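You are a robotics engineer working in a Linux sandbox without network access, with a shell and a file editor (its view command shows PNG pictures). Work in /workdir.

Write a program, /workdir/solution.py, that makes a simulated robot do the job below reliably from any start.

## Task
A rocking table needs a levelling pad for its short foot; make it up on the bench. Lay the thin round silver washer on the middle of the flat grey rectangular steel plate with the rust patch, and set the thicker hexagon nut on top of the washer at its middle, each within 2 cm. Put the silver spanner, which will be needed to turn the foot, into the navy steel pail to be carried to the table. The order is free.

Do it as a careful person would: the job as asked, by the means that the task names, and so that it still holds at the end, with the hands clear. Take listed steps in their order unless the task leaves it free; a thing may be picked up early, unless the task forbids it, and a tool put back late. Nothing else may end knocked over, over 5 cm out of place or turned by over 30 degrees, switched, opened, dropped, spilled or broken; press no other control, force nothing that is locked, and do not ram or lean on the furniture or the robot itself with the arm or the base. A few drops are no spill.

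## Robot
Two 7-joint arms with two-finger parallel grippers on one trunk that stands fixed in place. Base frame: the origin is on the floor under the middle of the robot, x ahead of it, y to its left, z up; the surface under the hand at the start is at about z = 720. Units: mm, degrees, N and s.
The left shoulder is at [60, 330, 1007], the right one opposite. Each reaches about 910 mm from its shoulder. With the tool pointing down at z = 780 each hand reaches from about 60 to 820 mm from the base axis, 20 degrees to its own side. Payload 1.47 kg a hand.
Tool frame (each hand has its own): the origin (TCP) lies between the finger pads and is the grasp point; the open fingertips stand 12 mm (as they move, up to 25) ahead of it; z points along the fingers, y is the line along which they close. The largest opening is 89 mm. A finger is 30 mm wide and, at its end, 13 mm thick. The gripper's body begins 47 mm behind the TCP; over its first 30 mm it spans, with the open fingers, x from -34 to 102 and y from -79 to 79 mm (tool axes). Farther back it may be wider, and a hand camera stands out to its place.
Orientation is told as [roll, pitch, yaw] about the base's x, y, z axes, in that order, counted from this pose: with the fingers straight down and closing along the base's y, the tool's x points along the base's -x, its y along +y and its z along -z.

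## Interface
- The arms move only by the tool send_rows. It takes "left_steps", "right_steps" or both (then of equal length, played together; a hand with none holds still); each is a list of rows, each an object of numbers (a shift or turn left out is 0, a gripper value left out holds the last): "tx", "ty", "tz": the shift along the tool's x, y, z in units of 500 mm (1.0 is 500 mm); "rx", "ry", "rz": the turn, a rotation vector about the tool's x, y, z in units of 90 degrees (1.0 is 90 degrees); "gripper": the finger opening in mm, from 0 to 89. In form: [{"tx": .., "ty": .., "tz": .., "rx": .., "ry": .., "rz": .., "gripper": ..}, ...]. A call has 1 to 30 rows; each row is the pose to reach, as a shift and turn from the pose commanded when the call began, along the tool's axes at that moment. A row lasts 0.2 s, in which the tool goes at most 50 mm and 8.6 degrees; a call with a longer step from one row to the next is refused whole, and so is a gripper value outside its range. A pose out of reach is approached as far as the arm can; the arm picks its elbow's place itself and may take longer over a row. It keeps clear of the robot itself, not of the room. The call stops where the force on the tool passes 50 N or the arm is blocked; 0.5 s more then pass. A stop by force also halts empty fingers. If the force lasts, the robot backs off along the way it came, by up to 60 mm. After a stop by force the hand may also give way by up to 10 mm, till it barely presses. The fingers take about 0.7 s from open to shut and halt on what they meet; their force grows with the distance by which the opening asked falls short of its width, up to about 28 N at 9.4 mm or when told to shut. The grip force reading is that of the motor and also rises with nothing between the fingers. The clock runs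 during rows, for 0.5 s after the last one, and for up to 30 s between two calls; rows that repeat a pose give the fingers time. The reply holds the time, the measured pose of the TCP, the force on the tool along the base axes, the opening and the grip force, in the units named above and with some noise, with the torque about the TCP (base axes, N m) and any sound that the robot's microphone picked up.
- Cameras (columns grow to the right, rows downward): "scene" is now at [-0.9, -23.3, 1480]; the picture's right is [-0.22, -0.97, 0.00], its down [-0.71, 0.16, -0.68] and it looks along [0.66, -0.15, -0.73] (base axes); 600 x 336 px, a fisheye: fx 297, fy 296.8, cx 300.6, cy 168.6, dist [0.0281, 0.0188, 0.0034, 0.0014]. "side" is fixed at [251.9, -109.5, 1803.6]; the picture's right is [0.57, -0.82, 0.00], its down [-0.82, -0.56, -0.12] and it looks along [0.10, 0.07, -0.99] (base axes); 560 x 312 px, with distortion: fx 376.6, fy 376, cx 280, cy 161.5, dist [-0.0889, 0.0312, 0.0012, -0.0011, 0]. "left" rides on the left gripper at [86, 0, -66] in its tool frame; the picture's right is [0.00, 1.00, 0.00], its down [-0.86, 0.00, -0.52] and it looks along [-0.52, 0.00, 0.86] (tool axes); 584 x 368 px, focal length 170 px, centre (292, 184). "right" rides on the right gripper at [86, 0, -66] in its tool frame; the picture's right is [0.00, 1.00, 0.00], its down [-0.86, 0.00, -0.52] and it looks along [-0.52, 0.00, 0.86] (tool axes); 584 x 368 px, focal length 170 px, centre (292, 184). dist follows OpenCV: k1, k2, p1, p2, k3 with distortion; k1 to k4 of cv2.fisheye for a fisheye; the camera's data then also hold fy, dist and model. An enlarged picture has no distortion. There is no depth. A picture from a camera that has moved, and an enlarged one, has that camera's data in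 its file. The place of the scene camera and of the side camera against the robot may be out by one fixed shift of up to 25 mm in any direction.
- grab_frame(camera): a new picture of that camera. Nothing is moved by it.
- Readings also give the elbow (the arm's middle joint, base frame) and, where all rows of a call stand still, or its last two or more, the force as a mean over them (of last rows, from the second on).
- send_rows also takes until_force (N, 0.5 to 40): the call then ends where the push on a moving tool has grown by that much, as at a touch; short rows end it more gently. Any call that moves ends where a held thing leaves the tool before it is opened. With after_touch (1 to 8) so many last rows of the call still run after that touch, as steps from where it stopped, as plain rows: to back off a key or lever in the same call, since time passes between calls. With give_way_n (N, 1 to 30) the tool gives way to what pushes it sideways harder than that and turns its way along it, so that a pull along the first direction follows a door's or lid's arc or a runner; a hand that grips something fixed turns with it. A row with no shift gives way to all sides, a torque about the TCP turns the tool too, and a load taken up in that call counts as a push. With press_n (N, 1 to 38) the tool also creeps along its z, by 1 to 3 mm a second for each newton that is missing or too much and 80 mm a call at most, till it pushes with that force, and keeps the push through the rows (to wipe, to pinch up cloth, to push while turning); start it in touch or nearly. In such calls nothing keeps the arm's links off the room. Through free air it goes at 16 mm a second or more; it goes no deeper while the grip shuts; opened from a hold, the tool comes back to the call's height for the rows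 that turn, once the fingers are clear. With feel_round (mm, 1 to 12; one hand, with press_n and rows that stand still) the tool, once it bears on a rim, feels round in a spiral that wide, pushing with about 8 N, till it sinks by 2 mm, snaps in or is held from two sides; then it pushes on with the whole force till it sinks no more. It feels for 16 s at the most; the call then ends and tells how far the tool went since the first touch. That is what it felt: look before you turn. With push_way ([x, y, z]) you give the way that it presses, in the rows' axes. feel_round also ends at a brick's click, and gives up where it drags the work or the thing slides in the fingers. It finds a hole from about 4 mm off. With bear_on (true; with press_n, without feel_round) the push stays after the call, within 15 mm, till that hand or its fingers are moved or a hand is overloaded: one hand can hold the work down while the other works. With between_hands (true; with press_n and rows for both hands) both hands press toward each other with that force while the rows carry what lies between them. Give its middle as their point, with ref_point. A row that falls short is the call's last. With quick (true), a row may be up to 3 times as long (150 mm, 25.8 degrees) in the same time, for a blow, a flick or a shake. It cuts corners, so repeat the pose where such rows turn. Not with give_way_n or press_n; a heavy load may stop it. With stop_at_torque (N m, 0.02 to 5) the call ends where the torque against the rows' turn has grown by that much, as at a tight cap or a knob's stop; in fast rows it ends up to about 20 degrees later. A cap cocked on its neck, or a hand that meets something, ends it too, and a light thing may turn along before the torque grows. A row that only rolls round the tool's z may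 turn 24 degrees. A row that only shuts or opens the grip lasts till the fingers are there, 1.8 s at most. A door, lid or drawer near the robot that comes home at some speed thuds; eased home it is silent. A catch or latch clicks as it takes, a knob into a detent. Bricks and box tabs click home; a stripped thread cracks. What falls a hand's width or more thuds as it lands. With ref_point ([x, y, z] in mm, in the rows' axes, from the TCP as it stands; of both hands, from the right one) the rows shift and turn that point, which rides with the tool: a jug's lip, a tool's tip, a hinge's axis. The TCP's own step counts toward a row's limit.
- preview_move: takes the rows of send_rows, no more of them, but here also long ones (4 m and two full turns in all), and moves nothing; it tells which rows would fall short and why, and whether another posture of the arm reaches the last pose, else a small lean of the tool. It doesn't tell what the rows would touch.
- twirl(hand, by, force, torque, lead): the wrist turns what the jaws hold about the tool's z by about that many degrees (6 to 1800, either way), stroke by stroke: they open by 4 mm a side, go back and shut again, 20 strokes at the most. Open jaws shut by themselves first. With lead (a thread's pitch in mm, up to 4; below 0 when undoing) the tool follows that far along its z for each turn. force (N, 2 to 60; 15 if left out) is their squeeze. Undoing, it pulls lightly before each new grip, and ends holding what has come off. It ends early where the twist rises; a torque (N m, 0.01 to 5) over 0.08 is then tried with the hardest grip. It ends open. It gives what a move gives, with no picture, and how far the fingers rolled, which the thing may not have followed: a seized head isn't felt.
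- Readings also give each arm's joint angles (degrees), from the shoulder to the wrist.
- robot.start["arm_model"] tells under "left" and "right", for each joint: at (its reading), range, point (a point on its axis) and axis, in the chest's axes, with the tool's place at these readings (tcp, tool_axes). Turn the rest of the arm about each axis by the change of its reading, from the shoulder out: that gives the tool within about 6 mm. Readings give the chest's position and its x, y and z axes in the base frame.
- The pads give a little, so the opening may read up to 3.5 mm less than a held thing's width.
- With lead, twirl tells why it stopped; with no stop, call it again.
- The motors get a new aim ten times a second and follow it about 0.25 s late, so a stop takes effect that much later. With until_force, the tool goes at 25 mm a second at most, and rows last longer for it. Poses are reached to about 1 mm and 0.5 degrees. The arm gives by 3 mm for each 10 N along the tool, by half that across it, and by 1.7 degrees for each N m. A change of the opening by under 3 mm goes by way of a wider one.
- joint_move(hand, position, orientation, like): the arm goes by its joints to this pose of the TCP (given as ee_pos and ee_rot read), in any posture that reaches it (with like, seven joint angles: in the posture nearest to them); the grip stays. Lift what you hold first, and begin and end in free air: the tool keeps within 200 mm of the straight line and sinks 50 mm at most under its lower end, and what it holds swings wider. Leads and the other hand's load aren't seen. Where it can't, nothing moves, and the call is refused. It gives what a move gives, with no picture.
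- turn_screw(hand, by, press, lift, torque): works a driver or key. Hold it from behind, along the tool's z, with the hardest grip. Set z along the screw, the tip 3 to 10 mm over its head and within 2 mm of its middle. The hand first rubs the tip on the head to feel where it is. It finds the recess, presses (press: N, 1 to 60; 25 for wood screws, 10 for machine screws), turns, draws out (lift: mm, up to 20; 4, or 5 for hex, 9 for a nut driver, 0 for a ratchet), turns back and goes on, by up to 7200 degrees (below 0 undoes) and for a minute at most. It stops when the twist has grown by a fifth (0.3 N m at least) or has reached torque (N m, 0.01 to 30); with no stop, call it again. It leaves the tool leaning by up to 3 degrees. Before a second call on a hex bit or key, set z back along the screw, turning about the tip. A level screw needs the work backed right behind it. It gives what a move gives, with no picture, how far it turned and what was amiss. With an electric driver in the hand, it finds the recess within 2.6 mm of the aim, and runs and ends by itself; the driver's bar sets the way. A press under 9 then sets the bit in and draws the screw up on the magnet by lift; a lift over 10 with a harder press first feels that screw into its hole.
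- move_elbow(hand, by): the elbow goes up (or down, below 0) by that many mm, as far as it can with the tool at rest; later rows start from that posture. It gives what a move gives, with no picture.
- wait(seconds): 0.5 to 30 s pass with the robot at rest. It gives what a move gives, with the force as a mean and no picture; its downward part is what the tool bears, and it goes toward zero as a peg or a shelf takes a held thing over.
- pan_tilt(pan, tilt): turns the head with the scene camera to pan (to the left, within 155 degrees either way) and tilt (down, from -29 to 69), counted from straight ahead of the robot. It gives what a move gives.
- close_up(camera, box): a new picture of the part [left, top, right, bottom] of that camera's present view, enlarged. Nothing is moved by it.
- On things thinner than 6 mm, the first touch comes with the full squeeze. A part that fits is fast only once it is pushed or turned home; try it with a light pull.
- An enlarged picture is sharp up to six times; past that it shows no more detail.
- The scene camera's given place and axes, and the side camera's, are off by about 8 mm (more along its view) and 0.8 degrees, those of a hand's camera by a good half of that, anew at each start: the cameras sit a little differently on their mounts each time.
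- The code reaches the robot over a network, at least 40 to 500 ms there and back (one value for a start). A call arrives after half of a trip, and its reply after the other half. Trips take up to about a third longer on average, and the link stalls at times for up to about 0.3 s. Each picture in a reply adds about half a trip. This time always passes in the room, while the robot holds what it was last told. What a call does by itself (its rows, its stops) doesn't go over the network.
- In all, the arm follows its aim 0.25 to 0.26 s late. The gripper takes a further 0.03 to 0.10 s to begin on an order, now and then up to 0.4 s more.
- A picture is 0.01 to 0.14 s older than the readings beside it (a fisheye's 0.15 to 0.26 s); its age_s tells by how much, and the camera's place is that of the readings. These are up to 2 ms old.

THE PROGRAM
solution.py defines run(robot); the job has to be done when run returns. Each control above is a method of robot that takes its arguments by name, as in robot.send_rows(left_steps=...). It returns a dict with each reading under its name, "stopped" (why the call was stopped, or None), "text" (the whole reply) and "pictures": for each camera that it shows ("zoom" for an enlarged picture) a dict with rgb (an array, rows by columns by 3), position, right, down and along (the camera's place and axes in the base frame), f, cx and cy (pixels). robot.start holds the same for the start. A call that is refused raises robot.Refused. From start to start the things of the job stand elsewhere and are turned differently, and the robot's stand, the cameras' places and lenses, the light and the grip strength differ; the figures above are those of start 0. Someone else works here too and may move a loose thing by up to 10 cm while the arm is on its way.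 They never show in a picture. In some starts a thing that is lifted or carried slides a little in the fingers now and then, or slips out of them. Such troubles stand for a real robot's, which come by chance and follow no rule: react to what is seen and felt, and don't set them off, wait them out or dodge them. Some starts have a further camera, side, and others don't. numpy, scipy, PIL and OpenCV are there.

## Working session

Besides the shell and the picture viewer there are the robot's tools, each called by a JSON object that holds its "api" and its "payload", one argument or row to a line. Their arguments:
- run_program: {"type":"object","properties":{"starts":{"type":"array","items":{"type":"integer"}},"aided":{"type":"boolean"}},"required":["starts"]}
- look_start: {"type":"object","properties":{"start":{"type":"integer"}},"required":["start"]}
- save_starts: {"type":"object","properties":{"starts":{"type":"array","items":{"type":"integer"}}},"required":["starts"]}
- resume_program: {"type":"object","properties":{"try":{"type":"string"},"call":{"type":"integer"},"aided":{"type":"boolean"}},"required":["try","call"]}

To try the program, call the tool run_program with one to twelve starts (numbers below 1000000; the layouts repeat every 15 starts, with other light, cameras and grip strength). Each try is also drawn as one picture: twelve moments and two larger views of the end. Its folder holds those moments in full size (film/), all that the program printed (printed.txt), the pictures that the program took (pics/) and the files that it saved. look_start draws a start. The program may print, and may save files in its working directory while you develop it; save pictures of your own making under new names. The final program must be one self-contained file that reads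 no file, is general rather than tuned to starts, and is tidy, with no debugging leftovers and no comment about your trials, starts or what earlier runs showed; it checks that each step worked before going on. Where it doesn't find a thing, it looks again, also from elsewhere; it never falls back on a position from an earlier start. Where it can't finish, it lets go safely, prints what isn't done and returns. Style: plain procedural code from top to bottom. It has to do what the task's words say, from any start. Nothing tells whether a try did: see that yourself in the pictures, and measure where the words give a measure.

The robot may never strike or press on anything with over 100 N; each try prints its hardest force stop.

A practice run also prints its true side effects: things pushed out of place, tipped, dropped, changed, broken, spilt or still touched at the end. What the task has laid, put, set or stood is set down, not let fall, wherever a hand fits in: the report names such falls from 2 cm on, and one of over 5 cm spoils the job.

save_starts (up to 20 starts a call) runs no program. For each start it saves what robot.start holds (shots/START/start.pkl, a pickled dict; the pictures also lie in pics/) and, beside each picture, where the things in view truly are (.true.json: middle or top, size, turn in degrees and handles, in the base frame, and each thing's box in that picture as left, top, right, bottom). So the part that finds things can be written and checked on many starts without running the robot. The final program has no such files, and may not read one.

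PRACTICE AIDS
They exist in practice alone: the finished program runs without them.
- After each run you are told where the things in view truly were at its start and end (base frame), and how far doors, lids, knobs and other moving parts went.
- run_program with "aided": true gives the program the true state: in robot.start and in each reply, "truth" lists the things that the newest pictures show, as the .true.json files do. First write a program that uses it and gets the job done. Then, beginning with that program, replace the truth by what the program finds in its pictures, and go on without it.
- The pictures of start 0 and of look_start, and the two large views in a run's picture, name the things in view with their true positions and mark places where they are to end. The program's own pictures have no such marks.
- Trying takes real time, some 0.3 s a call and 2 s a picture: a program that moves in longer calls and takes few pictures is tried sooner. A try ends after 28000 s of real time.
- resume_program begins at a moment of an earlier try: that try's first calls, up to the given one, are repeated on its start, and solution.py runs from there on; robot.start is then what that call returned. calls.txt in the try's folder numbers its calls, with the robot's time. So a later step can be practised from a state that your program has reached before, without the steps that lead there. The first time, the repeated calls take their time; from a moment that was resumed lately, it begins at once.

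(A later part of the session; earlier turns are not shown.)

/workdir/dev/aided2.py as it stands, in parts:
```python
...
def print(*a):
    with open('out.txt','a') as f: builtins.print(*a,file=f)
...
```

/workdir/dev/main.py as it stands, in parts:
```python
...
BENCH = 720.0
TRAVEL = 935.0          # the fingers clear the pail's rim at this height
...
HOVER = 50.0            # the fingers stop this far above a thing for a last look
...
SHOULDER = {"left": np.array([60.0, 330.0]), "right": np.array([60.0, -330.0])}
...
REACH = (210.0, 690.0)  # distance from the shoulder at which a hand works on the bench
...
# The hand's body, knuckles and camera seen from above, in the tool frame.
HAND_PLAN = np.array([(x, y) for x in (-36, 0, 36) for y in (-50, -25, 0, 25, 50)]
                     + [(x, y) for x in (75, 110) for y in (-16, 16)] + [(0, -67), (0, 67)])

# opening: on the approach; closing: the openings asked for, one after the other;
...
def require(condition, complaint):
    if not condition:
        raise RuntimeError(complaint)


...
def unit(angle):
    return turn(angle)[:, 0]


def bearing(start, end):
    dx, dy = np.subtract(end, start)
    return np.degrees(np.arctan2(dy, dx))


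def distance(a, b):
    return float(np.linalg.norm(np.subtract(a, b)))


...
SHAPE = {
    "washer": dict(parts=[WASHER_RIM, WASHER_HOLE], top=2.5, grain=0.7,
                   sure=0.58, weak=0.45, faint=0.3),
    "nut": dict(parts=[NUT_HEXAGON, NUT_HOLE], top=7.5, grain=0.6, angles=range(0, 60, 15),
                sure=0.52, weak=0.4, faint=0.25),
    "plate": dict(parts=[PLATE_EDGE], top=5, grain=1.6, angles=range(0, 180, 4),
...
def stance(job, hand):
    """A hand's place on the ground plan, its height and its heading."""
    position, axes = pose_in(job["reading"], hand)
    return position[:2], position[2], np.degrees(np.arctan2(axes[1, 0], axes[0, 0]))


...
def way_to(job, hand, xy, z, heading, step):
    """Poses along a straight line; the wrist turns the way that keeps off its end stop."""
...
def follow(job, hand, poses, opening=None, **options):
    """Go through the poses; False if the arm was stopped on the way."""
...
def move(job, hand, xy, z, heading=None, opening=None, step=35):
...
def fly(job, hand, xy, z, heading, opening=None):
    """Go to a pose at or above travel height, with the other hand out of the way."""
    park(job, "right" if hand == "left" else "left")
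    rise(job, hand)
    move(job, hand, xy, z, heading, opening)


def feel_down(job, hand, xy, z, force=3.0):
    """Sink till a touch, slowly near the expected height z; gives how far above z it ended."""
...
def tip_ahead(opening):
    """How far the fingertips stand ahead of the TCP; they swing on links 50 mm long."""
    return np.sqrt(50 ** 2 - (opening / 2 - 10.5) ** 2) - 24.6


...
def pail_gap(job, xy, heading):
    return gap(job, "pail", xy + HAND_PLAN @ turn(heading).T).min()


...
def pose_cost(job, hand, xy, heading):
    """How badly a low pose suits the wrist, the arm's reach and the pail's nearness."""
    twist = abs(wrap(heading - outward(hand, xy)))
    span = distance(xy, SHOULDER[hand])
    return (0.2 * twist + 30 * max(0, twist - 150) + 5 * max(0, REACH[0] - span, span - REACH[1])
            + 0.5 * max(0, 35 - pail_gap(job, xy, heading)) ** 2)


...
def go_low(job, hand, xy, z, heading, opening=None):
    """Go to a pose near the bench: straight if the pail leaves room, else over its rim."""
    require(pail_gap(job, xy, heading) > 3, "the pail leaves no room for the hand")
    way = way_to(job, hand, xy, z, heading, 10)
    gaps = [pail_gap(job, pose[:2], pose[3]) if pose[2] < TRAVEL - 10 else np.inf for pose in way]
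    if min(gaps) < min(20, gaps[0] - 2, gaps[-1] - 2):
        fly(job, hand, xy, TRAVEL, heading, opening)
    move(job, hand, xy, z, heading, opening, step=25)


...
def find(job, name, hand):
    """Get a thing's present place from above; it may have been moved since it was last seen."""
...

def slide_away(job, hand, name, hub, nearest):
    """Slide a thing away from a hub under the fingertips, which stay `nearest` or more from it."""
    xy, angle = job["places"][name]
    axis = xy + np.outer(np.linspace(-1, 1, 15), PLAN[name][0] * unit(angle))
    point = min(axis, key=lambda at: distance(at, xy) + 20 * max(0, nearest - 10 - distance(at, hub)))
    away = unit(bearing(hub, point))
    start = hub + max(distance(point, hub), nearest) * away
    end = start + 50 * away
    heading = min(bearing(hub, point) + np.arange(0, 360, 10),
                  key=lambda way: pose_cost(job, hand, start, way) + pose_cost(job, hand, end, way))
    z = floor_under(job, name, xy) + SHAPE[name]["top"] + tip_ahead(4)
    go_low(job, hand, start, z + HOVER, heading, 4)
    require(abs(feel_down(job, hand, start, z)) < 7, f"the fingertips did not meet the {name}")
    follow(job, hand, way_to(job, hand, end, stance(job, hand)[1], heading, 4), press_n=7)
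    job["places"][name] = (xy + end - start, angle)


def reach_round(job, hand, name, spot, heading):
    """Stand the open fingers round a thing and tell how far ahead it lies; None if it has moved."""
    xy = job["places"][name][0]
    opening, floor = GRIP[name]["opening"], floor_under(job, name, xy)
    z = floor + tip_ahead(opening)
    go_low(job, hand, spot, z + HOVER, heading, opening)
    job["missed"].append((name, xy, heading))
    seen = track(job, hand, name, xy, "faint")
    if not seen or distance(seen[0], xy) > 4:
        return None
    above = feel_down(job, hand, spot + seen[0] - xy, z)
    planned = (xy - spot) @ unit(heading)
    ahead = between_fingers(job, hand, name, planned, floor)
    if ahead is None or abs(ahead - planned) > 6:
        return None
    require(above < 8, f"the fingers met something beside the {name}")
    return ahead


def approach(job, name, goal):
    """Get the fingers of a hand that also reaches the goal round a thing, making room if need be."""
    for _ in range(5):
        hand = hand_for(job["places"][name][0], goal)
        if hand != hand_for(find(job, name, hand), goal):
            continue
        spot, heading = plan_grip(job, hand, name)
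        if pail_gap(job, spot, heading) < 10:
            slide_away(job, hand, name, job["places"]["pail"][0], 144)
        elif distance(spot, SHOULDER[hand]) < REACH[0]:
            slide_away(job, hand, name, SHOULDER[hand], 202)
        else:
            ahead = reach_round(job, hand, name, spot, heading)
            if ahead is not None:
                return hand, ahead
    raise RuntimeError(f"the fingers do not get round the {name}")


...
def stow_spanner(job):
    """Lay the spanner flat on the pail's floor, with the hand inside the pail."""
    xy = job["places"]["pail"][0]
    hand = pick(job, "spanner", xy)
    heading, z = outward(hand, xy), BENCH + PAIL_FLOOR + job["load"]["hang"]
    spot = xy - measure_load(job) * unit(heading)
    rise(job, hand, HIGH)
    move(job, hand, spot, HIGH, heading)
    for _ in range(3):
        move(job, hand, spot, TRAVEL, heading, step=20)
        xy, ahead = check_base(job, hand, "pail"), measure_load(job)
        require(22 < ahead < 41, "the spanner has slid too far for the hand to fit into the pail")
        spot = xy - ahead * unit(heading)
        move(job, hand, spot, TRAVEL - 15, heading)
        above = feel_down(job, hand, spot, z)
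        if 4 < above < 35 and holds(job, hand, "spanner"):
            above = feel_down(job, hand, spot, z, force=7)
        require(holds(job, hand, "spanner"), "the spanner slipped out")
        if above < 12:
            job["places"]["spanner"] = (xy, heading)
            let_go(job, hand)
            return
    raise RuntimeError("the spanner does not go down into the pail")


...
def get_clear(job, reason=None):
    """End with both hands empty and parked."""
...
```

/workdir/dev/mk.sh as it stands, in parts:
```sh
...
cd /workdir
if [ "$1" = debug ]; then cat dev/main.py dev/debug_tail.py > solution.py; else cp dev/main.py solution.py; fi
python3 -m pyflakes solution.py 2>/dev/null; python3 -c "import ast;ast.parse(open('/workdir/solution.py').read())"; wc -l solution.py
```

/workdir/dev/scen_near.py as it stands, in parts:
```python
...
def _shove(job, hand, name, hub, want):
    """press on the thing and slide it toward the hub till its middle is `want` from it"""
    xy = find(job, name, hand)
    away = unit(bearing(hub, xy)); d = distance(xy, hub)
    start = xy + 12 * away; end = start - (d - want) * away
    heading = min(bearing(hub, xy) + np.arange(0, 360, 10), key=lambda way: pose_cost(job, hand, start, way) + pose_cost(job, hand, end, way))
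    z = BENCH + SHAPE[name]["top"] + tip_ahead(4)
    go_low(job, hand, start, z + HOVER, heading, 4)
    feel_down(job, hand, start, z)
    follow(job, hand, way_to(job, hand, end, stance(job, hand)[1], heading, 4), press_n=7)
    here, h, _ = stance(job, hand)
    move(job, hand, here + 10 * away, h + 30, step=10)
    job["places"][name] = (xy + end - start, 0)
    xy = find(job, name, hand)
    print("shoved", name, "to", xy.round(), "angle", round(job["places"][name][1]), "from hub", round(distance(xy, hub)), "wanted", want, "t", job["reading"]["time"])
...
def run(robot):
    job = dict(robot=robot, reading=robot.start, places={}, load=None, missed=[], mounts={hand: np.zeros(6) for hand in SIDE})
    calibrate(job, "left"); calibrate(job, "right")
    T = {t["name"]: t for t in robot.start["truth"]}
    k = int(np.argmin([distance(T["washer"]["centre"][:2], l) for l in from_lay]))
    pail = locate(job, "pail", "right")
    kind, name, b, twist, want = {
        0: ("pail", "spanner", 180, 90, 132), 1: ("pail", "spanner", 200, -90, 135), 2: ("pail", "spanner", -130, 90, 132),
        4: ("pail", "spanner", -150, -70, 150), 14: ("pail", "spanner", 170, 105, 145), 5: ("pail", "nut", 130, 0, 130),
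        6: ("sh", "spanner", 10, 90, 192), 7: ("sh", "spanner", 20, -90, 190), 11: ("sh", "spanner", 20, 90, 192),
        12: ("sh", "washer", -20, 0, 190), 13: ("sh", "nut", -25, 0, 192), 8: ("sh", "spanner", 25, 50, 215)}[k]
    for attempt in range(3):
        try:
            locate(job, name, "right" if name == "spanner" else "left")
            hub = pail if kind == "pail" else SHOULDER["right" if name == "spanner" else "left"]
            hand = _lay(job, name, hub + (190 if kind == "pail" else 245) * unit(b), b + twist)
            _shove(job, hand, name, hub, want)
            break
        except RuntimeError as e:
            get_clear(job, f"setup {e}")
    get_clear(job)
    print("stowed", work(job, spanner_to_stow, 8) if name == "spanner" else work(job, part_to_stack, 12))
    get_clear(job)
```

{"api": "run_program", "payload": {
  "starts": [0,1,2,4,14,5,6,7,11,12,13,8],
  "aided": true
}}

```text
start 0: the program ran to its end; ended at 340 s after 146 calls; force stops 0; side effects: none; picture: runs/024_start0/film.png
truly, at the start (base frame, mm): washer middle [351.0, 204.0, 721.0], turned 10.0 degrees; steel hanger plate middle [388.0, 15.0, 722.0], turned -35.0 degrees; nut middle [278.0, 15.0, 724.0], turned 176.0 degrees; spanner middle [302.0, -127.0, 724.0], turned 8.0 degrees; navy steel pail middle [620.0, -181.0, 795.0], turned -7.0 degrees
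truly, at the end (base frame, mm): washer middle [351.0, 204.0, 721.0], turned 10.0 degrees; steel hanger plate middle [388.0, 15.0, 722.0], turned -35.0 degrees; nut middle [278.0, 15.0, 724.0], turned 176.0 degrees; spanner middle [484.0, -231.0, 724.0], turned -107.0 degrees; navy steel pail middle [626.0, -181.0, 795.0], turned -8.0 degrees
shoved spanner to [ 483. -231.] angle 253 from hub 146 wanted 132 t 132.1
At 154 s: the fingertips did not meet the spanner.
At 178 s: the fingertips did not meet the spanner.
At 203 s: the fingertips did not meet the spanner.
At 227 s: the fingertips did not meet the spanner.
At 250 s: the fingertips did not meet the spanner.
At 276 s: the fingertips did not meet the spanner.
At 300 s: the fingertips did not meet the spanner.
At 324 s: the fingertips did not meet the spanner.
stowed False

start 1: the program ran to its end; ended at 271 s after 143 calls; force stops 0; side effects: none; picture: runs/024_start1/film.png
truly, at the start (base frame, mm): washer middle [399.0, 180.0, 721.0], turned -7.0 degrees; steel hanger plate middle [475.0, 127.0, 722.0], turned -118.0 degrees; nut middle [339.0, -17.0, 724.0], turned 22.0 degrees; spanner middle [385.0, -204.0, 724.0], turned -79.0 degrees; navy steel pail middle [659.0, -185.0, 795.0], turned -72.0 degrees
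truly, at the end (base frame, mm): washer middle [399.0, 180.0, 721.0], turned -7.0 degrees; steel hanger plate middle [475.0, 127.0, 722.0], turned -118.0 degrees; nut middle [339.0, -17.0, 724.0], turned 22.0 degrees; spanner middle [532.0, -233.0, 724.0], turned 105.0 degrees; navy steel pail middle [664.0, -184.0, 795.0], turned -72.0 degrees
shoved spanner to [ 530. -232.] angle 105 from hub 136 wanted 135 t 161.0
At 173 s: the pail leaves no room for the hand.
At 185 s: the pail leaves no room for the hand.
At 197 s: the pail leaves no room for the hand.
At 208 s: the pail leaves no room for the hand.
At 221 s: the pail leaves no room for the hand.
At 233 s: the pail leaves no room for the hand.
At 246 s: the pail leaves no room for the hand.
At 259 s: the pail leaves no room for the hand.
stowed False

start 2: the program ran to its end; ended at 330 s after 141 calls; force stops 0; side effects: none; picture: runs/024_start2/film.png
truly, at the start (base frame, mm): washer middle [401.0, 227.0, 721.0], turned 73.0 degrees; steel hanger plate middle [479.0, 123.0, 722.0], turned 176.0 degrees; nut middle [368.0, 63.0, 724.0], turned 15.0 degrees; spanner middle [328.0, -261.0, 724.0], turned -11.0 degrees; navy steel pail middle [433.0, -81.0, 795.0], turned -165.0 degrees; chrome heat shield middle [625.0, 235.0, 728.0], turned -76.0 degrees
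truly, at the end (base frame, mm): washer middle [401.0, 227.0, 721.0], turned 73.0 degrees; steel hanger plate middle [479.0, 123.0, 722.0], turned 176.0 degrees; nut middle [368.0, 63.0, 724.0], turned 15.0 degrees; spanner middle [346.0, -184.0, 724.0], turned -19.0 degrees; navy steel pail middle [438.0, -76.0, 795.0], turned -165.0 degrees; chrome heat shield middle [625.0, 235.0, 728.0], turned -76.0 degrees
shoved spanner to [ 345. -185.] angle 341 from hub 135 wanted 132 t 122.5
At 144 s: the fingertips did not meet the spanner.
At 167 s: the fingertips did not meet the spanner.
At 193 s: the fingertips did not meet the spanner.
At 218 s: the fingertips did not meet the spanner.
At 243 s: the fingertips did not meet the spanner.
At 269 s: the fingertips did not meet the spanner.
At 292 s: the fingertips did not meet the spanner.
At 316 s: the fingertips did not meet the spanner.
stowed False

start 4: the program ran to its end; ended at 239 s after 95 calls; force stops 0; side effects: none; picture: runs/024_start4/film.png
truly, at the start (base frame, mm): washer middle [435.0, 169.0, 721.0], turned 175.0 degrees; steel hanger plate middle [539.0, 84.0, 722.0], turned 21.0 degrees; nut middle [336.0, 71.0, 724.0], turned 77.0 degrees; spanner middle [384.0, -310.0, 724.0], turned -99.0 degrees; navy steel pail middle [545.0, -163.0, 795.0], turned 80.0 degrees
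truly, at the end (base frame, mm): washer middle [435.0, 169.0, 721.0], turned 175.0 degrees; steel hanger plate middle [539.0, 84.0, 722.0], turned 21.0 degrees; nut middle [336.0, 71.0, 724.0], turned 77.0 degrees; spanner middle [544.0, -162.0, 728.0], turned 20.0 degrees; navy steel pail middle [545.0, -163.0, 795.0], turned 80.0 degrees
shoved spanner to [ 412. -238.] angle 132 from hub 152 wanted 150 t 143.7
stowed True

start 14: the program ran to its end; ended at 219 s after 102 calls; force stops 0; side effects: none; picture: runs/024_start14/film.png
truly, at the start (base frame, mm): washer middle [324.0, 125.0, 721.0], turned -83.0 degrees; steel hanger plate middle [468.0, 63.0, 722.0], turned 85.0 degrees; nut middle [271.0, 47.0, 724.0], turned -64.0 degrees; spanner middle [291.0, -168.0, 724.0], turned 137.0 degrees; navy steel pail middle [521.0, -148.0, 795.0], turned -43.0 degrees
truly, at the end (base frame, mm): washer middle [324.0, 125.0, 721.0], turned -83.0 degrees; steel hanger plate middle [468.0, 63.0, 722.0], turned 85.0 degrees; nut middle [271.0, 47.0, 724.0], turned -64.0 degrees; spanner middle [520.0, -147.0, 728.0], turned 22.0 degrees; navy steel pail middle [521.0, -148.0, 795.0], turned -43.0 degrees; chrome heat shield middle [625.0, 235.0, 728.0], turned -76.0 degrees
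shoved spanner to [382. -73.] angle 285 from hub 158 wanted 145 t 134.2
stowed True

start 5: the program ran to its end; ended at 224 s after 124 calls; force stops 0; side effects: none; picture: runs/024_start5/film.png
truly, at the start (base frame, mm): washer middle [412.0, 233.0, 721.0], turned 16.0 degrees; steel hanger plate middle [466.0, 84.0, 722.0], turned -19.0 degrees; nut middle [306.0, 116.0, 724.0], turned -172.0 degrees; spanner middle [355.0, -145.0, 724.0], turned -56.0 degrees; navy steel pail middle [602.0, -156.0, 795.0], turned -20.0 degrees
truly, at the end (base frame, mm): washer middle [468.0, 85.0, 726.0], turned 22.0 degrees; steel hanger plate middle [466.0, 84.0, 722.0], turned -19.0 degrees; nut middle [468.0, 84.0, 732.0], turned -109.0 degrees; spanner middle [355.0, -145.0, 724.0], turned -56.0 degrees; navy steel pail middle [607.0, -162.0, 795.0], turned -19.0 degrees
shoved nut to [513. -44.] angle 11 from hub 143 wanted 130 t 115.3
The washer is 2 mm off the plate's middle, the nut 0 mm off the washer's.
stowed True

start 6: the program ran to its end; ended at 236 s after 107 calls; force stops 0; side effects: none; picture: runs/024_start6/film.png
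truly, at the start (base frame, mm): washer middle [356.0, 198.0, 721.0], turned 72.0 degrees; steel hanger plate middle [410.0, 126.0, 722.0], turned 6.0 degrees; nut middle [306.0, 32.0, 724.0], turned 53.0 degrees; spanner middle [305.0, -196.0, 724.0], turned 178.0 degrees; navy steel pail middle [602.0, -133.0, 795.0], turned -145.0 degrees
truly, at the end (base frame, mm): washer middle [356.0, 198.0, 721.0], turned 72.0 degrees; steel hanger plate middle [410.0, 126.0, 722.0], turned 6.0 degrees; nut middle [306.0, 32.0, 724.0], turned 53.0 degrees; spanner middle [603.0, -132.0, 728.0], turned 21.0 degrees; navy steel pail middle [602.0, -133.0, 795.0], turned -145.0 degrees; chrome heat shield middle [625.0, 285.0, 728.0], turned -76.0 degrees
shoved spanner to [ 254. -294.] angle 110 from hub 198 wanted 192 t 143.6
stowed True

start 7: the program ran to its end; ended at 201 s after 91 calls; force stops 0; side effects: none; picture: runs/024_start7/film.png
truly, at the start (base frame, mm): washer middle [334.0, 109.0, 721.0], turned 126.0 degrees; steel hanger plate middle [389.0, -17.0, 722.0], turned -97.0 degrees; nut middle [233.0, 56.0, 724.0], turned 122.0 degrees; spanner middle [298.0, -208.0, 724.0], turned 57.0 degrees; navy steel pail middle [616.0, -76.0, 795.0], turned 87.0 degrees; exhaust paint lid middle [625.0, 105.0, 722.0], turned -90.0 degrees; chrome heat shield middle [625.0, 235.0, 728.0], turned -76.0 degrees
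truly, at the end (base frame, mm): washer middle [334.0, 109.0, 721.0], turned 126.0 degrees; steel hanger plate middle [389.0, -17.0, 722.0], turned -97.0 degrees; nut middle [233.0, 56.0, 724.0], turned 122.0 degrees; spanner middle [617.0, -75.0, 728.0], turned 26.0 degrees; navy steel pail middle [616.0, -76.0, 795.0], turned 87.0 degrees; chrome heat shield middle [625.0, 235.0, 728.0], turned -76.0 degrees
shoved spanner to [ 242. -264.] angle 281 from hub 194 wanted 190 t 119.7
stowed True

start 11: the program ran to its end; ended at 214 s after 92 calls; force stops 0; side effects: none; picture: runs/024_start11/film.png
truly, at the start (base frame, mm): washer middle [264.0, 133.0, 721.0], turned 104.0 degrees; steel hanger plate middle [418.0, 63.0, 722.0], turned -36.0 degrees; nut middle [225.0, 6.0, 724.0], turned 102.0 degrees; spanner middle [276.0, -291.0, 724.0], turned 93.0 degrees; navy steel pail middle [473.0, -181.0, 795.0], turned 83.0 degrees
truly, at the end (base frame, mm): washer middle [264.0, 133.0, 721.0], turned 104.0 degrees; steel hanger plate middle [418.0, 63.0, 722.0], turned -36.0 degrees; nut middle [225.0, 6.0, 724.0], turned 102.0 degrees; spanner middle [473.0, -181.0, 728.0], turned 21.0 degrees; navy steel pail middle [473.0, -181.0, 795.0], turned 83.0 degrees; chrome heat shield middle [625.0, 235.0, 728.0], turned -76.0 degrees
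shoved spanner to [ 281. -248.] angle 108 from hub 236 wanted 192 t 143.8
stowed True

start 12: the program ran to its end; ended at 357 s after 253 calls; force stops 10, the hardest at 50 N; side effects: none; picture: runs/024_start12/film.png
truly, at the start (base frame, mm): washer middle [348.0, 286.0, 721.0], turned 132.0 degrees; steel hanger plate middle [479.0, 117.0, 722.0], turned -179.0 degrees; nut middle [285.0, 132.0, 724.0], turned -87.0 degrees; spanner middle [298.0, -204.0, 724.0], turned 70.0 degrees; navy steel pail middle [511.0, -173.0, 795.0], turned -155.0 degrees
truly, at the end (base frame, mm): washer middle [478.0, 117.0, 726.0], turned 115.0 degrees; steel hanger plate middle [479.0, 117.0, 722.0], turned -179.0 degrees; nut middle [478.0, 116.0, 732.0], turned -87.0 degrees; spanner middle [298.0, -204.0, 724.0], turned 70.0 degrees; navy steel pail middle [511.0, -173.0, 795.0], turned -155.0 degrees; chrome heat shield middle [625.0, 235.0, 728.0], turned -76.0 degrees
At 124 s: setup the fingers do not get round the washer.
shoved washer to [255. 257.] angle 0 from hub 208 wanted 190 t 218.4
The washer is 1 mm off the plate's middle, the nut 1 mm off the washer's.
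stowed True

start 13: the program ran to its end; ended at 286 s after 183 calls; force stops 3, the hardest at 50 N; side effects: none; picture: runs/024_start13/film.png
truly, at the start (base frame, mm): washer middle [326.0, 254.0, 721.0], turned -126.0 degrees; steel hanger plate middle [415.0, 203.0, 722.0], turned 101.0 degrees; nut middle [263.0, 72.0, 724.0], turned 10.0 degrees; spanner middle [325.0, -40.0, 724.0], turned 108.0 degrees; navy steel pail middle [623.0, -205.0, 795.0], turned -7.0 degrees
truly, at the end (base frame, mm): washer middle [417.0, 203.0, 726.0], turned -125.0 degrees; steel hanger plate middle [415.0, 203.0, 722.0], turned 101.0 degrees; nut middle [419.0, 202.0, 732.0], turned 35.0 degrees; spanner middle [325.0, -40.0, 724.0], turned 108.0 degrees; navy steel pail middle [623.0, -205.0, 795.0], turned -7.0 degrees; chrome heat shield middle [625.0, 235.0, 728.0], turned -76.0 degrees
shoved nut to [245. 243.] angle 35 from hub 204 wanted 192 t 122.3
The washer is 2 mm off the plate's middle, the nut 2 mm off the washer's.
stowed True

start 8: the program ran to its end; ended at 288 s after 157 calls; force stops 0; side effects: none; picture: runs/024_start8/film.png
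truly, at the start (base frame, mm): washer middle [397.0, 240.0, 721.0], turned -24.0 degrees; steel hanger plate middle [471.0, 35.0, 722.0], turned 50.0 degrees; nut middle [258.0, 90.0, 724.0], turned 105.0 degrees; spanner middle [296.0, -140.0, 724.0], turned 150.0 degrees; navy steel pail middle [644.0, -184.0, 795.0], turned -84.0 degrees
truly, at the end (base frame, mm): washer middle [397.0, 240.0, 721.0], turned -24.0 degrees; steel hanger plate middle [471.0, 35.0, 722.0], turned 50.0 degrees; nut middle [258.0, 90.0, 724.0], turned 105.0 degrees; spanner middle [645.0, -183.0, 728.0], turned 15.0 degrees; navy steel pail middle [644.0, -184.0, 795.0], turned -84.0 degrees; chrome heat shield middle [625.0, 235.0, 728.0], turned -76.0 degrees
At 142 s: setup the right hand stopped in row 3 (right hand): the held thing left the tool; the commanded pose is now the measured one.
shoved spanner to [ 255. -235.] angle 75 from hub 217 wanted 215 t 215.0
stowed True
```

```bash
cd /workdir; python3 dev/tr.py runs/024_start0 115 156 | cut -c1-190 | grep -v pic; echo; python3 dev/tr.py runs/024_start2 108 146 | cut -c1-190 | grep -v pic; echo; python3 dev/tr.py runs/024_start12 0 400 | grep -B2 -E "passed its|passed i" | cut -c1-190 | head -50;  python3 dev/tr.py runs/024_start13 0 400 | grep -B2 -E "passed its|passed i" | cut -c1-190
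```

```text
53 116.2 r [ 466 -181  935] [  0   0 -10] w 4.3 f 0.1 F [-1  0 -1] move<rise<fly 
54 121.1 r [ 445 -196  934] [   0    0 -161] w 35.6 f 0.1 F [0 0 0] move<fly<seen_from_above 
60 132.1 r [ 440 -240  935] [   0    0 -167] w 35.6 f 0.1 F [ 1  0 -1] move<fly<seen_from_above 
62 135.7 r [ 320 -381 1015] [  0   0 169] w 35.6 f 0.1 F [0 0 0] move<park<back_off 
63 139.1 r [ 576 -192 1015] [   0    0 -165] w 35.6 f 0.2 F [0 0 1] move<fly<seen_from_above 
66 143.8 r [ 440 -240  934] [   0    0 -167] w 35.6 f 0.0 F [0 0 0] move<fly<seen_from_above 
68 150.3 r [ 483 -231  935] [ 0  0 40] w 3.0 f 0.1 F [0 0 0] move<fly<go_low 
69 152.2 r [ 482 -231  799] [ 0  0 40] w 3.0 f 0.0 F [-1  0  0] move<go_low<slide_away 
70 153.7 r [ 483 -231  788] [ 0  0 40] w 3.0 f 0.0 F [-1  0  1] feel_down<slide_away<approach stopped in row 3 (right hand): the force on the tool changed by as muc
71 156.0 r [ 484 -231  935] [ 0  0 40] w 3.0 f 0.1 F [0 0 0] move<rise<park 

51 109.8 r [ 303 -235  751] [ 0  0 60] w 5.1 f 0.0 F [0 0 0] feel_down<_shove<run stopped in row 7 (right hand): the force on the tool changed by as muc
52 113.6 r [ 341 -192  751] [ 0  0 60] w 4.7 f 0.1 F [ 0 -1  7] _shove<run<run 
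53 115.2 r [ 333 -200  779] [ 0  0 60] w 4.8 f 0.1 F [ 0 -1 -1] move<_shove<run 
54 117.7 r [ 333 -199  936] [ 0  0 60] w 4.8 f 0.0 F [0 1 0] move<rise<fly 
55 122.5 r [ 309 -204  934] [   0    0 -153] w 36.2 f 0.1 F [0 0 0] move<fly<seen_from_above 
57 126.4 r [ 318 -379 1018] [  0   0 169] w 36.2 f 0.1 F [-1  0 -1] move<park<back_off 
58 129.0 r [ 395 -108 1014] [   0    0 -146] w 36.2 f 0.2 F [0 0 0] move<fly<seen_from_above 
61 133.6 r [ 307 -205  932] [   0    0 -153] w 36.2 f 0.1 F [ 0  0 -1] move<fly<seen_from_above 
63 140.3 r [ 345 -186  937] [ 0  0 60] w 3.8 f 0.1 F [1 1 0] move<fly<go_low 
64 142.3 r [ 343 -187  799] [ 0  0 60] w 3.8 f 0.1 F [0 1 0] move<go_low<slide_away 
65 144.0 r [ 344 -186  788] [ 0  0 60] w 3.8 f 0.2 F [-1  0  1] feel_down<slide_away<approach stopped in row 3 (right hand): the force on the tool changed by as muc

46 73.4 l [257 288 758] [  0   0 168] w 3.7 f 0.0 F [0 0 0] feel_down<slide_away<approach 
47 75.7 l [258 287 747] [  0   0 168] w 3.7 f 0.0 F [0 0 0] feel_down<slide_away<approach stopped in row 8 (left hand): the force on the tool changed by as much
48 76.8 l [259 287 747] [  0   0 168] w 3.7 f 0.1 F [0 0 0] slide_away<approach<pick stopped in row 2 (left hand): the force on the tool passed its limit a
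--
57 88.2 l [257 288 757] [  0   0 168] w 3.3 f 0.1 F [0 0 0] feel_down<slide_away<approach 
58 90.4 l [257 288 747] [  0   0 168] w 2.8 f 0.0 F [0 0 0] feel_down<slide_away<approach stopped in row 7 (left hand): the force on the tool changed by as much
59 91.6 l [260 288 747] [  0   0 168] w 2.7 f 0.1 F [0 0 0] slide_away<approach<pick stopped in row 3 (left hand): the force on the tool passed its limit a
--
68 102.8 l [258 287 758] [  0   0 168] w 3.9 f 0.0 F [0 0 0] feel_down<slide_away<approach 
69 105.0 l [258 287 748] [  0   0 168] w 3.9 f 0.0 F [0 0 1] feel_down<slide_away<approach stopped in row 7 (left hand): the force on the tool changed by as much
70 106.2 l [262 286 747] [  0   0 168] w 3.9 f 0.1 F [0 0 1] slide_away<approach<pick stopped in row 3 (left hand): the force on the tool passed its limit a
--
80 117.9 l [258 287 758] [  0   0 168] w 4.3 f 0.1 F [ 0  0 -1] feel_down<slide_away<approach 
81 120.3 l [258 286 747] [  0   0 168] w 4.3 f 0.0 F [0 0 0] feel_down<slide_away<approach stopped in row 8 (left hand): the force on the tool changed by as much
82 123.5 l [299 278 745] [  0   0 168] w 4.3 f 0.1 F [0 0 1] slide_away<approach<pick stopped in row 13 (left hand): the force on the tool passed its limit 
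--
93 136.8 l [264 285 758] [  0   0 167] w 4.5 f 0.1 F [0 0 0] feel_down<slide_away<approach 
94 139.1 l [263 285 748] [  0   0 167] w 4.5 f 0.0 F [0 0 0] feel_down<slide_away<approach stopped in row 8 (left hand): the force on the tool changed by as much
95 140.3 l [267 284 747] [  0   0 167] w 0.2 f 0.0 F [ 0  0 -1] slide_away<approach<pick stopped in row 3 (left hand): the force on the tool passed its limit a
--
105 152.0 l [264 286 757] [  0   0 168] w 3.7 f 0.1 F [0 0 0] feel_down<slide_away<approach 
106 154.3 l [264 285 747] [  0   0 168] w 3.7 f 0.1 F [-1  0  0] feel_down<slide_away<approach stopped in row 8 (left hand): the force on the tool changed by as much
107 155.7 l [270 283 747] [  0   0 168] w 3.7 f 0.0 F [ 0 -1  1] slide_away<approach<pick stopped in row 4 (left hand): the force on the tool passed its limit a
--
117 167.2 l [265 285 756] [  0   0 168] w 4.2 f 0.1 F [ 0  0 -1] feel_down<slide_away<approach 
118 169.4 l [265 284 747] [  0   0 168] w 4.2 f 0.0 F [ 1 -1  1] feel_down<slide_away<approach stopped in row 7 (left hand): the force on the tool changed by as much
119 170.7 l [271 283 747] [  0   0 168] w 4.2 f 0.1 F [0 0 1] slide_away<approach<pick stopped in row 3 (left hand): the force on the tool passed its limit a
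--
175 254.2 l [256 258 758] [  0   0 159] w 3.3 f 0.1 F [0 0 0] feel_down<slide_away<approach 
176 256.5 l [255 257 747] [  0   0 159] w 2.9 f 0.1 F [1 0 0] feel_down<slide_away<approach stopped in row 8 (left hand): the force on the tool changed by as much
177 257.9 l [261 254 747] [  0   0 159] w 3.3 f 0.0 F [0 0 0] slide_away<approach<pick stopped in row 4 (left hand): the force on the tool passed its limit a
--
188 269.9 l [257 258 758] [  0   0 160] w 3.9 f 0.1 F [0 0 0] feel_down<slide_away<approach 
189 272.1 l [256 257 748] [  0   0 160] w 3.9 f 0.1 F [1 0 0] feel_down<slide_away<approach stopped in row 8 (left hand): the force on the tool changed by as much
190 273.2 l [257 256 747] [  0   0 160] w 3.9 f 0.0 F [1 0 1] slide_away<approach<pick stopped in row 2 (left hand): the force on the tool passed its limit a
--
201 285.1 l [257 258 757] [  0   0 160] w 4.6 f 0.1 F [0 1 0] feel_down<slide_away<approach 
202 287.4 l [257 257 748] [  0   0 160] w 4.6 f 0.1 F [1 0 0] feel_down<slide_away<approach stopped in row 8 (left hand): the force on the tool changed by as much
203 288.8 l [260 256 748] [  0   0 160] w 4.6 f 0.1 F [ 0  0 -1] slide_away<approach<pick stopped in row 3 (left hand): the force on the tool passed its limit a
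114 191.1 l [243 245 764] [  0   0 155] w 3.9 f 0.1 F [0 0 0] feel_down<slide_away<approach 
115 193.5 l [245 242 753] [  0   0 155] w 3.1 f 0.1 F [0 0 0] feel_down<slide_away<approach stopped in row 8 (left hand): the force on the tool changed by as much
116 194.9 l [248 240 753] [  0   0 155] w 3.6 f 0.2 F [1 0 1] slide_away<approach<pick stopped in row 3 (left hand): the force on the tool passed its limit a
--
127 208.6 l [246 245 763] [  0   0 155] w 3.3 f 0.0 F [1 1 0] feel_down<slide_away<approach 
128 211.0 l [243 242 753] [  0   0 155] w 3.3 f 0.0 F [0 0 1] feel_down<slide_away<approach stopped in row 8 (left hand): the force on the tool changed by as much
129 212.3 l [246 240 753] [  0   0 155] w 3.3 f 0.1 F [ 0  0 -1] slide_away<approach<pick stopped in row 2 (left hand): the force on the tool passed its limit a
--
139 224.8 l [245 242 762] [  0   0 155] w 3.3 f 0.1 F [0 1 1] feel_down<slide_away<approach 
140 227.1 l [245 243 753] [  0   0 155] w 2.8 f 0.1 F [0 0 0] feel_down<slide_away<approach stopped in row 7 (left hand): the force on the tool changed by as much
141 228.4 l [248 240 753] [  0   0 155] w 3.2 f 0.0 F [0 0 0] slide_away<approach<pick stopped in row 3 (left hand): the force on the tool passed its limit a
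```

```bash
cd /workdir; python3 - <<'E'
s=open('dev/main.py').read()
def rep(a,b,n=1):
    global s
    assert s.count(a)==n,(s.count(a),a)
    s=s.replace(a,b)
rep('''HAND_PLAN = np.array([(x, y) for x in (-36, 0, 36) for y in (-50, -25, 0, 25, 50)]
                     + [(x, y) for x in (75, 110) for y in (-16, 16)] + [(0, -67), (0, 67)])
''','''HAND_PLAN = np.array([(x, side * y) for side in (1, -1) for x, y in (
    (-52, 0), (-50, 14), (-45, 27), (-36, 50), (0, 67), (36, 50), (75, 16), (110, 16))])
''')
a=s.index("def slide_away"); b=s.index("def reach_round")
s=s[:a]+'''def slide_spanner(job, hand, hub, nearest):
    """Slide the spanner away from a hub under the fingertips, which keep `nearest` from the hub."""
    xy, angle = job["places"]["spanner"]
    shaft = xy + np.outer(np.linspace(-75, 75, 21), unit(angle))
    point = min(shaft, key=lambda at: distance(at, xy) + 20 * max(0, nearest - 10 - distance(at, hub)))
    away = bearing(hub, point)
    start = hub + max(distance(point, hub), nearest) * unit(away)
    end = start + 50 * unit(away)
    heading = min(away + np.arange(0, 360, 10),
                  key=lambda way: pose_cost(job, hand, start, way) + pose_cost(job, hand, end, way))
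    z = BENCH + SHAPE["spanner"]["top"] + tip_ahead(4)
    go_low(job, hand, start, z + HOVER, heading, 4)
    require(abs(feel_down(job, hand, start, z)) < 7, "the fingertips did not meet the spanner")
    follow(job, hand, way_to(job, hand, end, stance(job, hand)[1], heading, 4), press_n=7)
    job["places"]["spanner"] = (xy + end - start, angle)


'''+s[b:]
rep('''        if pail_gap(job, spot, heading) < 10:
            slide_away(job, hand, name, job["places"]["pail"][0], 144)
        elif distance(spot, SHOULDER[hand]) < REACH[0]:
            slide_away(job, hand, name, SHOULDER[hand], 202)
''','''        if name == "spanner" and pail_gap(job, spot, heading) < 10:
            slide_spanner(job, hand, job["places"]["pail"][0], 158)
        elif name == "spanner" and distance(spot, SHOULDER[hand]) < REACH[0]:
            slide_spanner(job, hand, SHOULDER[hand], 202)
''')
rep('''    require(pail_gap(job, xy, heading) > 3, "the pail leaves no room for the hand")
''','''    require(pail_gap(job, xy, heading) > 2, "the pail leaves no room for the hand")
    require(distance(xy, SHOULDER[hand]) > 187, f"the {hand} arm cannot fold so far")
''')
rep("22 < ahead < 41","22 < ahead < 38")
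open('dev/main.py','w').write(s)
s=open('dev/scen_near.py').read()
rep('start = xy + 12 * away; end','start = xy + (13 if hub[0] > 100 else 12) * away; end')
rep('''    away = unit(bearing(hub, xy)); d = distance(xy, hub)
''','''    away = unit(bearing(hub, xy)); d = distance(xy, hub)
    if name != "spanner": return
    if hub[0] > 100:
        # push it with the side of the fingertips
        heading = bearing(hub, xy); start = xy + 32 * away; end = hub + (want + 22) * away
        go_low(job, hand, start, 795, heading, 4); feel_down(job, hand, start, BENCH + tip_ahead(4))
        move(job, hand, end, stance(job, hand)[1] + 1.5, heading, step=5)
        move(job, hand, end + 10 * away, 790, heading, step=10)
        job["places"][name] = (hub + want * away, 0); xy = find(job, name, hand)
        print("pushed to", xy.round(), "angle", round(job["places"][name][1]), "from hub", round(distance(xy, hub)), "t", job["reading"]["time"]); return
''')
rep('hub + (190 if kind == "pail" else 245) * unit(b)','hub + (want if name != "spanner" else 190 if kind == "pail" else 245) * unit(b)')
rep('5: ("pail", "nut", 130, 0, 130)','5: ("pail", "nut", 130, 0, 158)')
rep('12: ("sh", "washer", -20, 0, 190), 13: ("sh", "nut", -25, 0, 192)','12: ("sh", "washer", -20, 0, 192), 13: ("sh", "nut", -25, 0, 193)')
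rep('''    for attempt in range(3):
        try:
            locate''','''    if k == 8:
        hand = "left"; b = -12
        try:
            fly(job, hand, SHOULDER[hand] + 240 * unit(b), TRAVEL, b + 135, 28)
            for r in (228, 210, 203, 196, 190, 185, 180):
                move(job, hand, SHOULDER[hand] + r * unit(b), 800, b + 135, step=25)
                follow(job, hand, way_to(job, hand, SHOULDER[hand] + r * unit(b), 750, b + 135, 12))
        except RuntimeError as e:
            get_clear(job, f"setup {e} at {r}")
        print(stance(job, hand)); return
    for attempt in range(3):
        try:
            locate''')
open('dev/scen_near.py','w').write(s)
E
cat dev/main.py dev/scen_near.py dev/debug_tail.py > solution.py
```

```text
(no output)
```

{"api": "run_program", "payload": {
  "starts": [0,1,2,4,14,5,11,12,13,8],
  "aided": true
}}

```text
start 0: the program ran to its end; ended at 215 s after 99 calls; force stops 0; side effects: none; picture: runs/025_start0/film.png
truly, at the start (base frame, mm): washer middle [351.0, 204.0, 721.0], turned 10.0 degrees; steel hanger plate middle [388.0, 15.0, 722.0], turned -35.0 degrees; nut middle [278.0, 15.0, 724.0], turned 176.0 degrees; spanner middle [302.0, -127.0, 724.0], turned 8.0 degrees; navy steel pail middle [620.0, -181.0, 795.0], turned -7.0 degrees
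truly, at the end (base frame, mm): washer middle [351.0, 204.0, 721.0], turned 10.0 degrees; steel hanger plate middle [388.0, 15.0, 722.0], turned -35.0 degrees; nut middle [278.0, 15.0, 724.0], turned 176.0 degrees; spanner middle [620.0, -179.0, 728.0], turned 16.0 degrees; navy steel pail middle [620.0, -181.0, 795.0], turned -7.0 degrees
pushed to [ 489. -100.] angle 275 from hub 154 t 128.5
stowed True

start 1: the program ran to its end; ended at 271 s after 138 calls; force stops 0; side effects: none; picture: runs/025_start1/film.png
truly, at the start (base frame, mm): washer middle [399.0, 180.0, 721.0], turned -7.0 degrees; steel hanger plate middle [475.0, 127.0, 722.0], turned -118.0 degrees; nut middle [339.0, -17.0, 724.0], turned 22.0 degrees; spanner middle [385.0, -204.0, 724.0], turned -79.0 degrees; navy steel pail middle [659.0, -185.0, 795.0], turned -72.0 degrees
truly, at the end (base frame, mm): washer middle [399.0, 180.0, 721.0], turned -7.0 degrees; steel hanger plate middle [475.0, 127.0, 722.0], turned -118.0 degrees; nut middle [339.0, -17.0, 724.0], turned 22.0 degrees; spanner middle [659.0, -185.0, 728.0], turned 14.0 degrees; navy steel pail middle [659.0, -185.0, 795.0], turned -72.0 degrees
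pushed to [ 530. -230.] angle 110 from hub 136 t 185.5
stowed True

start 2: the program ran to its end; ended at 308 s after 138 calls; force stops 1, the hardest at 50 N; side effects: none; picture: runs/025_start2/film.png
truly, at the start (base frame, mm): washer middle [401.0, 227.0, 721.0], turned 73.0 degrees; steel hanger plate middle [479.0, 123.0, 722.0], turned 176.0 degrees; nut middle [368.0, 63.0, 724.0], turned 15.0 degrees; spanner middle [328.0, -261.0, 724.0], turned -11.0 degrees; navy steel pail middle [433.0, -81.0, 795.0], turned -165.0 degrees; chrome heat shield middle [625.0, 235.0, 728.0], turned -76.0 degrees
truly, at the end (base frame, mm): washer middle [401.0, 227.0, 721.0], turned 73.0 degrees; steel hanger plate middle [479.0, 123.0, 722.0], turned 176.0 degrees; nut middle [368.0, 63.0, 724.0], turned 15.0 degrees; spanner middle [432.0, -80.0, 728.0], turned 35.0 degrees; navy steel pail middle [433.0, -81.0, 795.0], turned -165.0 degrees; chrome heat shield middle [625.0, 235.0, 728.0], turned -76.0 degrees
At 154 s: setup the right hand stopped in row 7 (right hand): the force on the tool passed its limit at 50 N (the readings are from after the stop); the commanded pose is now the measured one.
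pushed to [ 350. -183.] angle 321 from hub 131 t 218.6
stowed True

start 4: the program ran to its end; ended at 240 s after 95 calls; force stops 0; side effects: none; picture: runs/025_start4/film.png
truly, at the start (base frame, mm): washer middle [435.0, 169.0, 721.0], turned 175.0 degrees; steel hanger plate middle [539.0, 84.0, 722.0], turned 21.0 degrees; nut middle [336.0, 71.0, 724.0], turned 77.0 degrees; spanner middle [384.0, -310.0, 724.0], turned -99.0 degrees; navy steel pail middle [545.0, -163.0, 795.0], turned 80.0 degrees
truly, at the end (base frame, mm): washer middle [435.0, 169.0, 721.0], turned 175.0 degrees; steel hanger plate middle [539.0, 84.0, 722.0], turned 21.0 degrees; nut middle [336.0, 71.0, 724.0], turned 77.0 degrees; spanner middle [544.0, -162.0, 728.0], turned 20.0 degrees; navy steel pail middle [545.0, -163.0, 795.0], turned 80.0 degrees
pushed to [ 411. -238.] angle 121 from hub 153 t 143.9
stowed True

start 14: the program ran to its end; ended at 230 s after 107 calls; force stops 0; side effects: none; picture: runs/025_start14/film.png
truly, at the start (base frame, mm): washer middle [324.0, 125.0, 721.0], turned -83.0 degrees; steel hanger plate middle [468.0, 63.0, 722.0], turned 85.0 degrees; nut middle [271.0, 47.0, 724.0], turned -64.0 degrees; spanner middle [291.0, -168.0, 724.0], turned 137.0 degrees; navy steel pail middle [521.0, -148.0, 795.0], turned -43.0 degrees
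truly, at the end (base frame, mm): washer middle [324.0, 125.0, 721.0], turned -83.0 degrees; steel hanger plate middle [468.0, 63.0, 722.0], turned 85.0 degrees; nut middle [271.0, 47.0, 724.0], turned -64.0 degrees; spanner middle [521.0, -147.0, 728.0], turned 22.0 degrees; navy steel pail middle [521.0, -148.0, 795.0], turned -43.0 degrees; chrome heat shield middle [625.0, 235.0, 728.0], turned -76.0 degrees
pushed to [ 380. -123.] angle 260 from hub 143 t 147.4
stowed True

start 5: the program ran to its end; ended at 291 s after 180 calls; force stops 0; side effects: none; picture: runs/025_start5/film.png
truly, at the start (base frame, mm): washer middle [412.0, 233.0, 721.0], turned 16.0 degrees; steel hanger plate middle [466.0, 84.0, 722.0], turned -19.0 degrees; nut middle [306.0, 116.0, 724.0], turned -172.0 degrees; spanner middle [355.0, -145.0, 724.0], turned -56.0 degrees; navy steel pail middle [602.0, -156.0, 795.0], turned -20.0 degrees
truly, at the end (base frame, mm): washer middle [467.0, 85.0, 726.0], turned -1.0 degrees; steel hanger plate middle [466.0, 84.0, 722.0], turned -19.0 degrees; nut middle [501.0, -35.0, 724.0], turned -110.0 degrees; spanner middle [355.0, -145.0, 724.0], turned -56.0 degrees; navy steel pail middle [602.0, -156.0, 795.0], turned -20.0 degrees
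At 170 s: the pail leaves no room for the hand.
At 181 s: the pail leaves no room for the hand.
At 192 s: the pail leaves no room for the hand.
At 203 s: the pail leaves no room for the hand.
At 214 s: the pail leaves no room for the hand.
At 226 s: the pail leaves no room for the hand.
At 236 s: the pail leaves no room for the hand.
At 246 s: the pail leaves no room for the hand.
At 257 s: the pail leaves no room for the hand.
At 269 s: the pail leaves no room for the hand.
At 278 s: the pail leaves no room for the hand.
stowed False

start 11: the program ran to its end; ended at 225 s after 93 calls; force stops 0; side effects: none; picture: runs/025_start11/film.png
truly, at the start (base frame, mm): washer middle [264.0, 133.0, 721.0], turned 104.0 degrees; steel hanger plate middle [418.0, 63.0, 722.0], turned -36.0 degrees; nut middle [225.0, 6.0, 724.0], turned 102.0 degrees; spanner middle [276.0, -291.0, 724.0], turned 93.0 degrees; navy steel pail middle [473.0, -181.0, 795.0], turned 83.0 degrees
truly, at the end (base frame, mm): washer middle [264.0, 133.0, 721.0], turned 104.0 degrees; steel hanger plate middle [418.0, 63.0, 722.0], turned -36.0 degrees; nut middle [225.0, 6.0, 724.0], turned 102.0 degrees; spanner middle [474.0, -181.0, 728.0], turned 21.0 degrees; navy steel pail middle [473.0, -181.0, 795.0], turned 83.0 degrees; chrome heat shield middle [625.0, 235.0, 728.0], turned -76.0 degrees
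shoved spanner to [ 245. -262.] angle 116 from hub 197 wanted 192 t 133.1
stowed True

start 12: the program ran to its end; ended at 176 s after 110 calls; force stops 0; side effects: none; picture: runs/025_start12/film.png
truly, at the start (base frame, mm): washer middle [348.0, 286.0, 721.0], turned 132.0 degrees; steel hanger plate middle [479.0, 117.0, 722.0], turned -179.0 degrees; nut middle [285.0, 132.0, 724.0], turned -87.0 degrees; spanner middle [298.0, -204.0, 724.0], turned 70.0 degrees; navy steel pail middle [511.0, -173.0, 795.0], turned -155.0 degrees
truly, at the end (base frame, mm): washer middle [476.0, 118.0, 726.0], turned 121.0 degrees; steel hanger plate middle [479.0, 117.0, 722.0], turned -179.0 degrees; nut middle [476.0, 118.0, 732.0], turned -87.0 degrees; spanner middle [298.0, -204.0, 724.0], turned 70.0 degrees; navy steel pail middle [511.0, -173.0, 795.0], turned -155.0 degrees; chrome heat shield middle [625.0, 235.0, 728.0], turned -76.0 degrees
The washer is 3 mm off the plate's middle, the nut 0 mm off the washer's.
stowed True

start 13: the program ran to its end; ended at 319 s after 182 calls; force stops 0; side effects: none; picture: runs/025_start13/film.png
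truly, at the start (base frame, mm): washer middle [326.0, 254.0, 721.0], turned -126.0 degrees; steel hanger plate middle [415.0, 203.0, 722.0], turned 101.0 degrees; nut middle [263.0, 72.0, 724.0], turned 10.0 degrees; spanner middle [325.0, -40.0, 724.0], turned 108.0 degrees; navy steel pail middle [623.0, -205.0, 795.0], turned -7.0 degrees
truly, at the end (base frame, mm): washer middle [413.0, 203.0, 726.0], turned -125.0 degrees; steel hanger plate middle [415.0, 203.0, 722.0], turned 101.0 degrees; nut middle [415.0, 203.0, 732.0], turned 13.0 degrees; spanner middle [325.0, -40.0, 724.0], turned 108.0 degrees; navy steel pail middle [623.0, -205.0, 795.0], turned -7.0 degrees; chrome heat shield middle [625.0, 235.0, 728.0], turned -76.0 degrees
At 93 s: setup the left hand fell short of its aim.
At 134 s: setup the left hand fell short of its aim.
At 176 s: setup the left hand fell short of its aim.
At 238 s: the washer slipped out on lifting.
The washer is 2 mm off the plate's middle, the nut 2 mm off the washer's.
stowed True

start 8: the program ran to its end; ended at 79 s after 48 calls; force stops 0; side effects: none; picture: runs/025_start8/film.png
truly, at the start (base frame, mm): washer middle [397.0, 240.0, 721.0], turned -24.0 degrees; steel hanger plate middle [471.0, 35.0, 722.0], turned 50.0 degrees; nut middle [258.0, 90.0, 724.0], turned 105.0 degrees; spanner middle [296.0, -140.0, 724.0], turned 150.0 degrees; navy steel pail middle [644.0, -184.0, 795.0], turned -84.0 degrees
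truly, at the end (base frame, mm): washer middle [397.0, 240.0, 721.0], turned -24.0 degrees; steel hanger plate middle [471.0, 35.0, 722.0], turned 50.0 degrees; nut middle [258.0, 90.0, 724.0], turned 105.0 degrees; spanner middle [296.0, -140.0, 724.0], turned 150.0 degrees; navy steel pail middle [644.0, -184.0, 795.0], turned -84.0 degrees; chrome heat shield middle [625.0, 235.0, 728.0], turned -76.0 degrees
At 72 s: setup the left hand fell short of its aim at 203.
(array([320., 382.]), np.float64(1015.5), np.float64(10.700000000000003))
```

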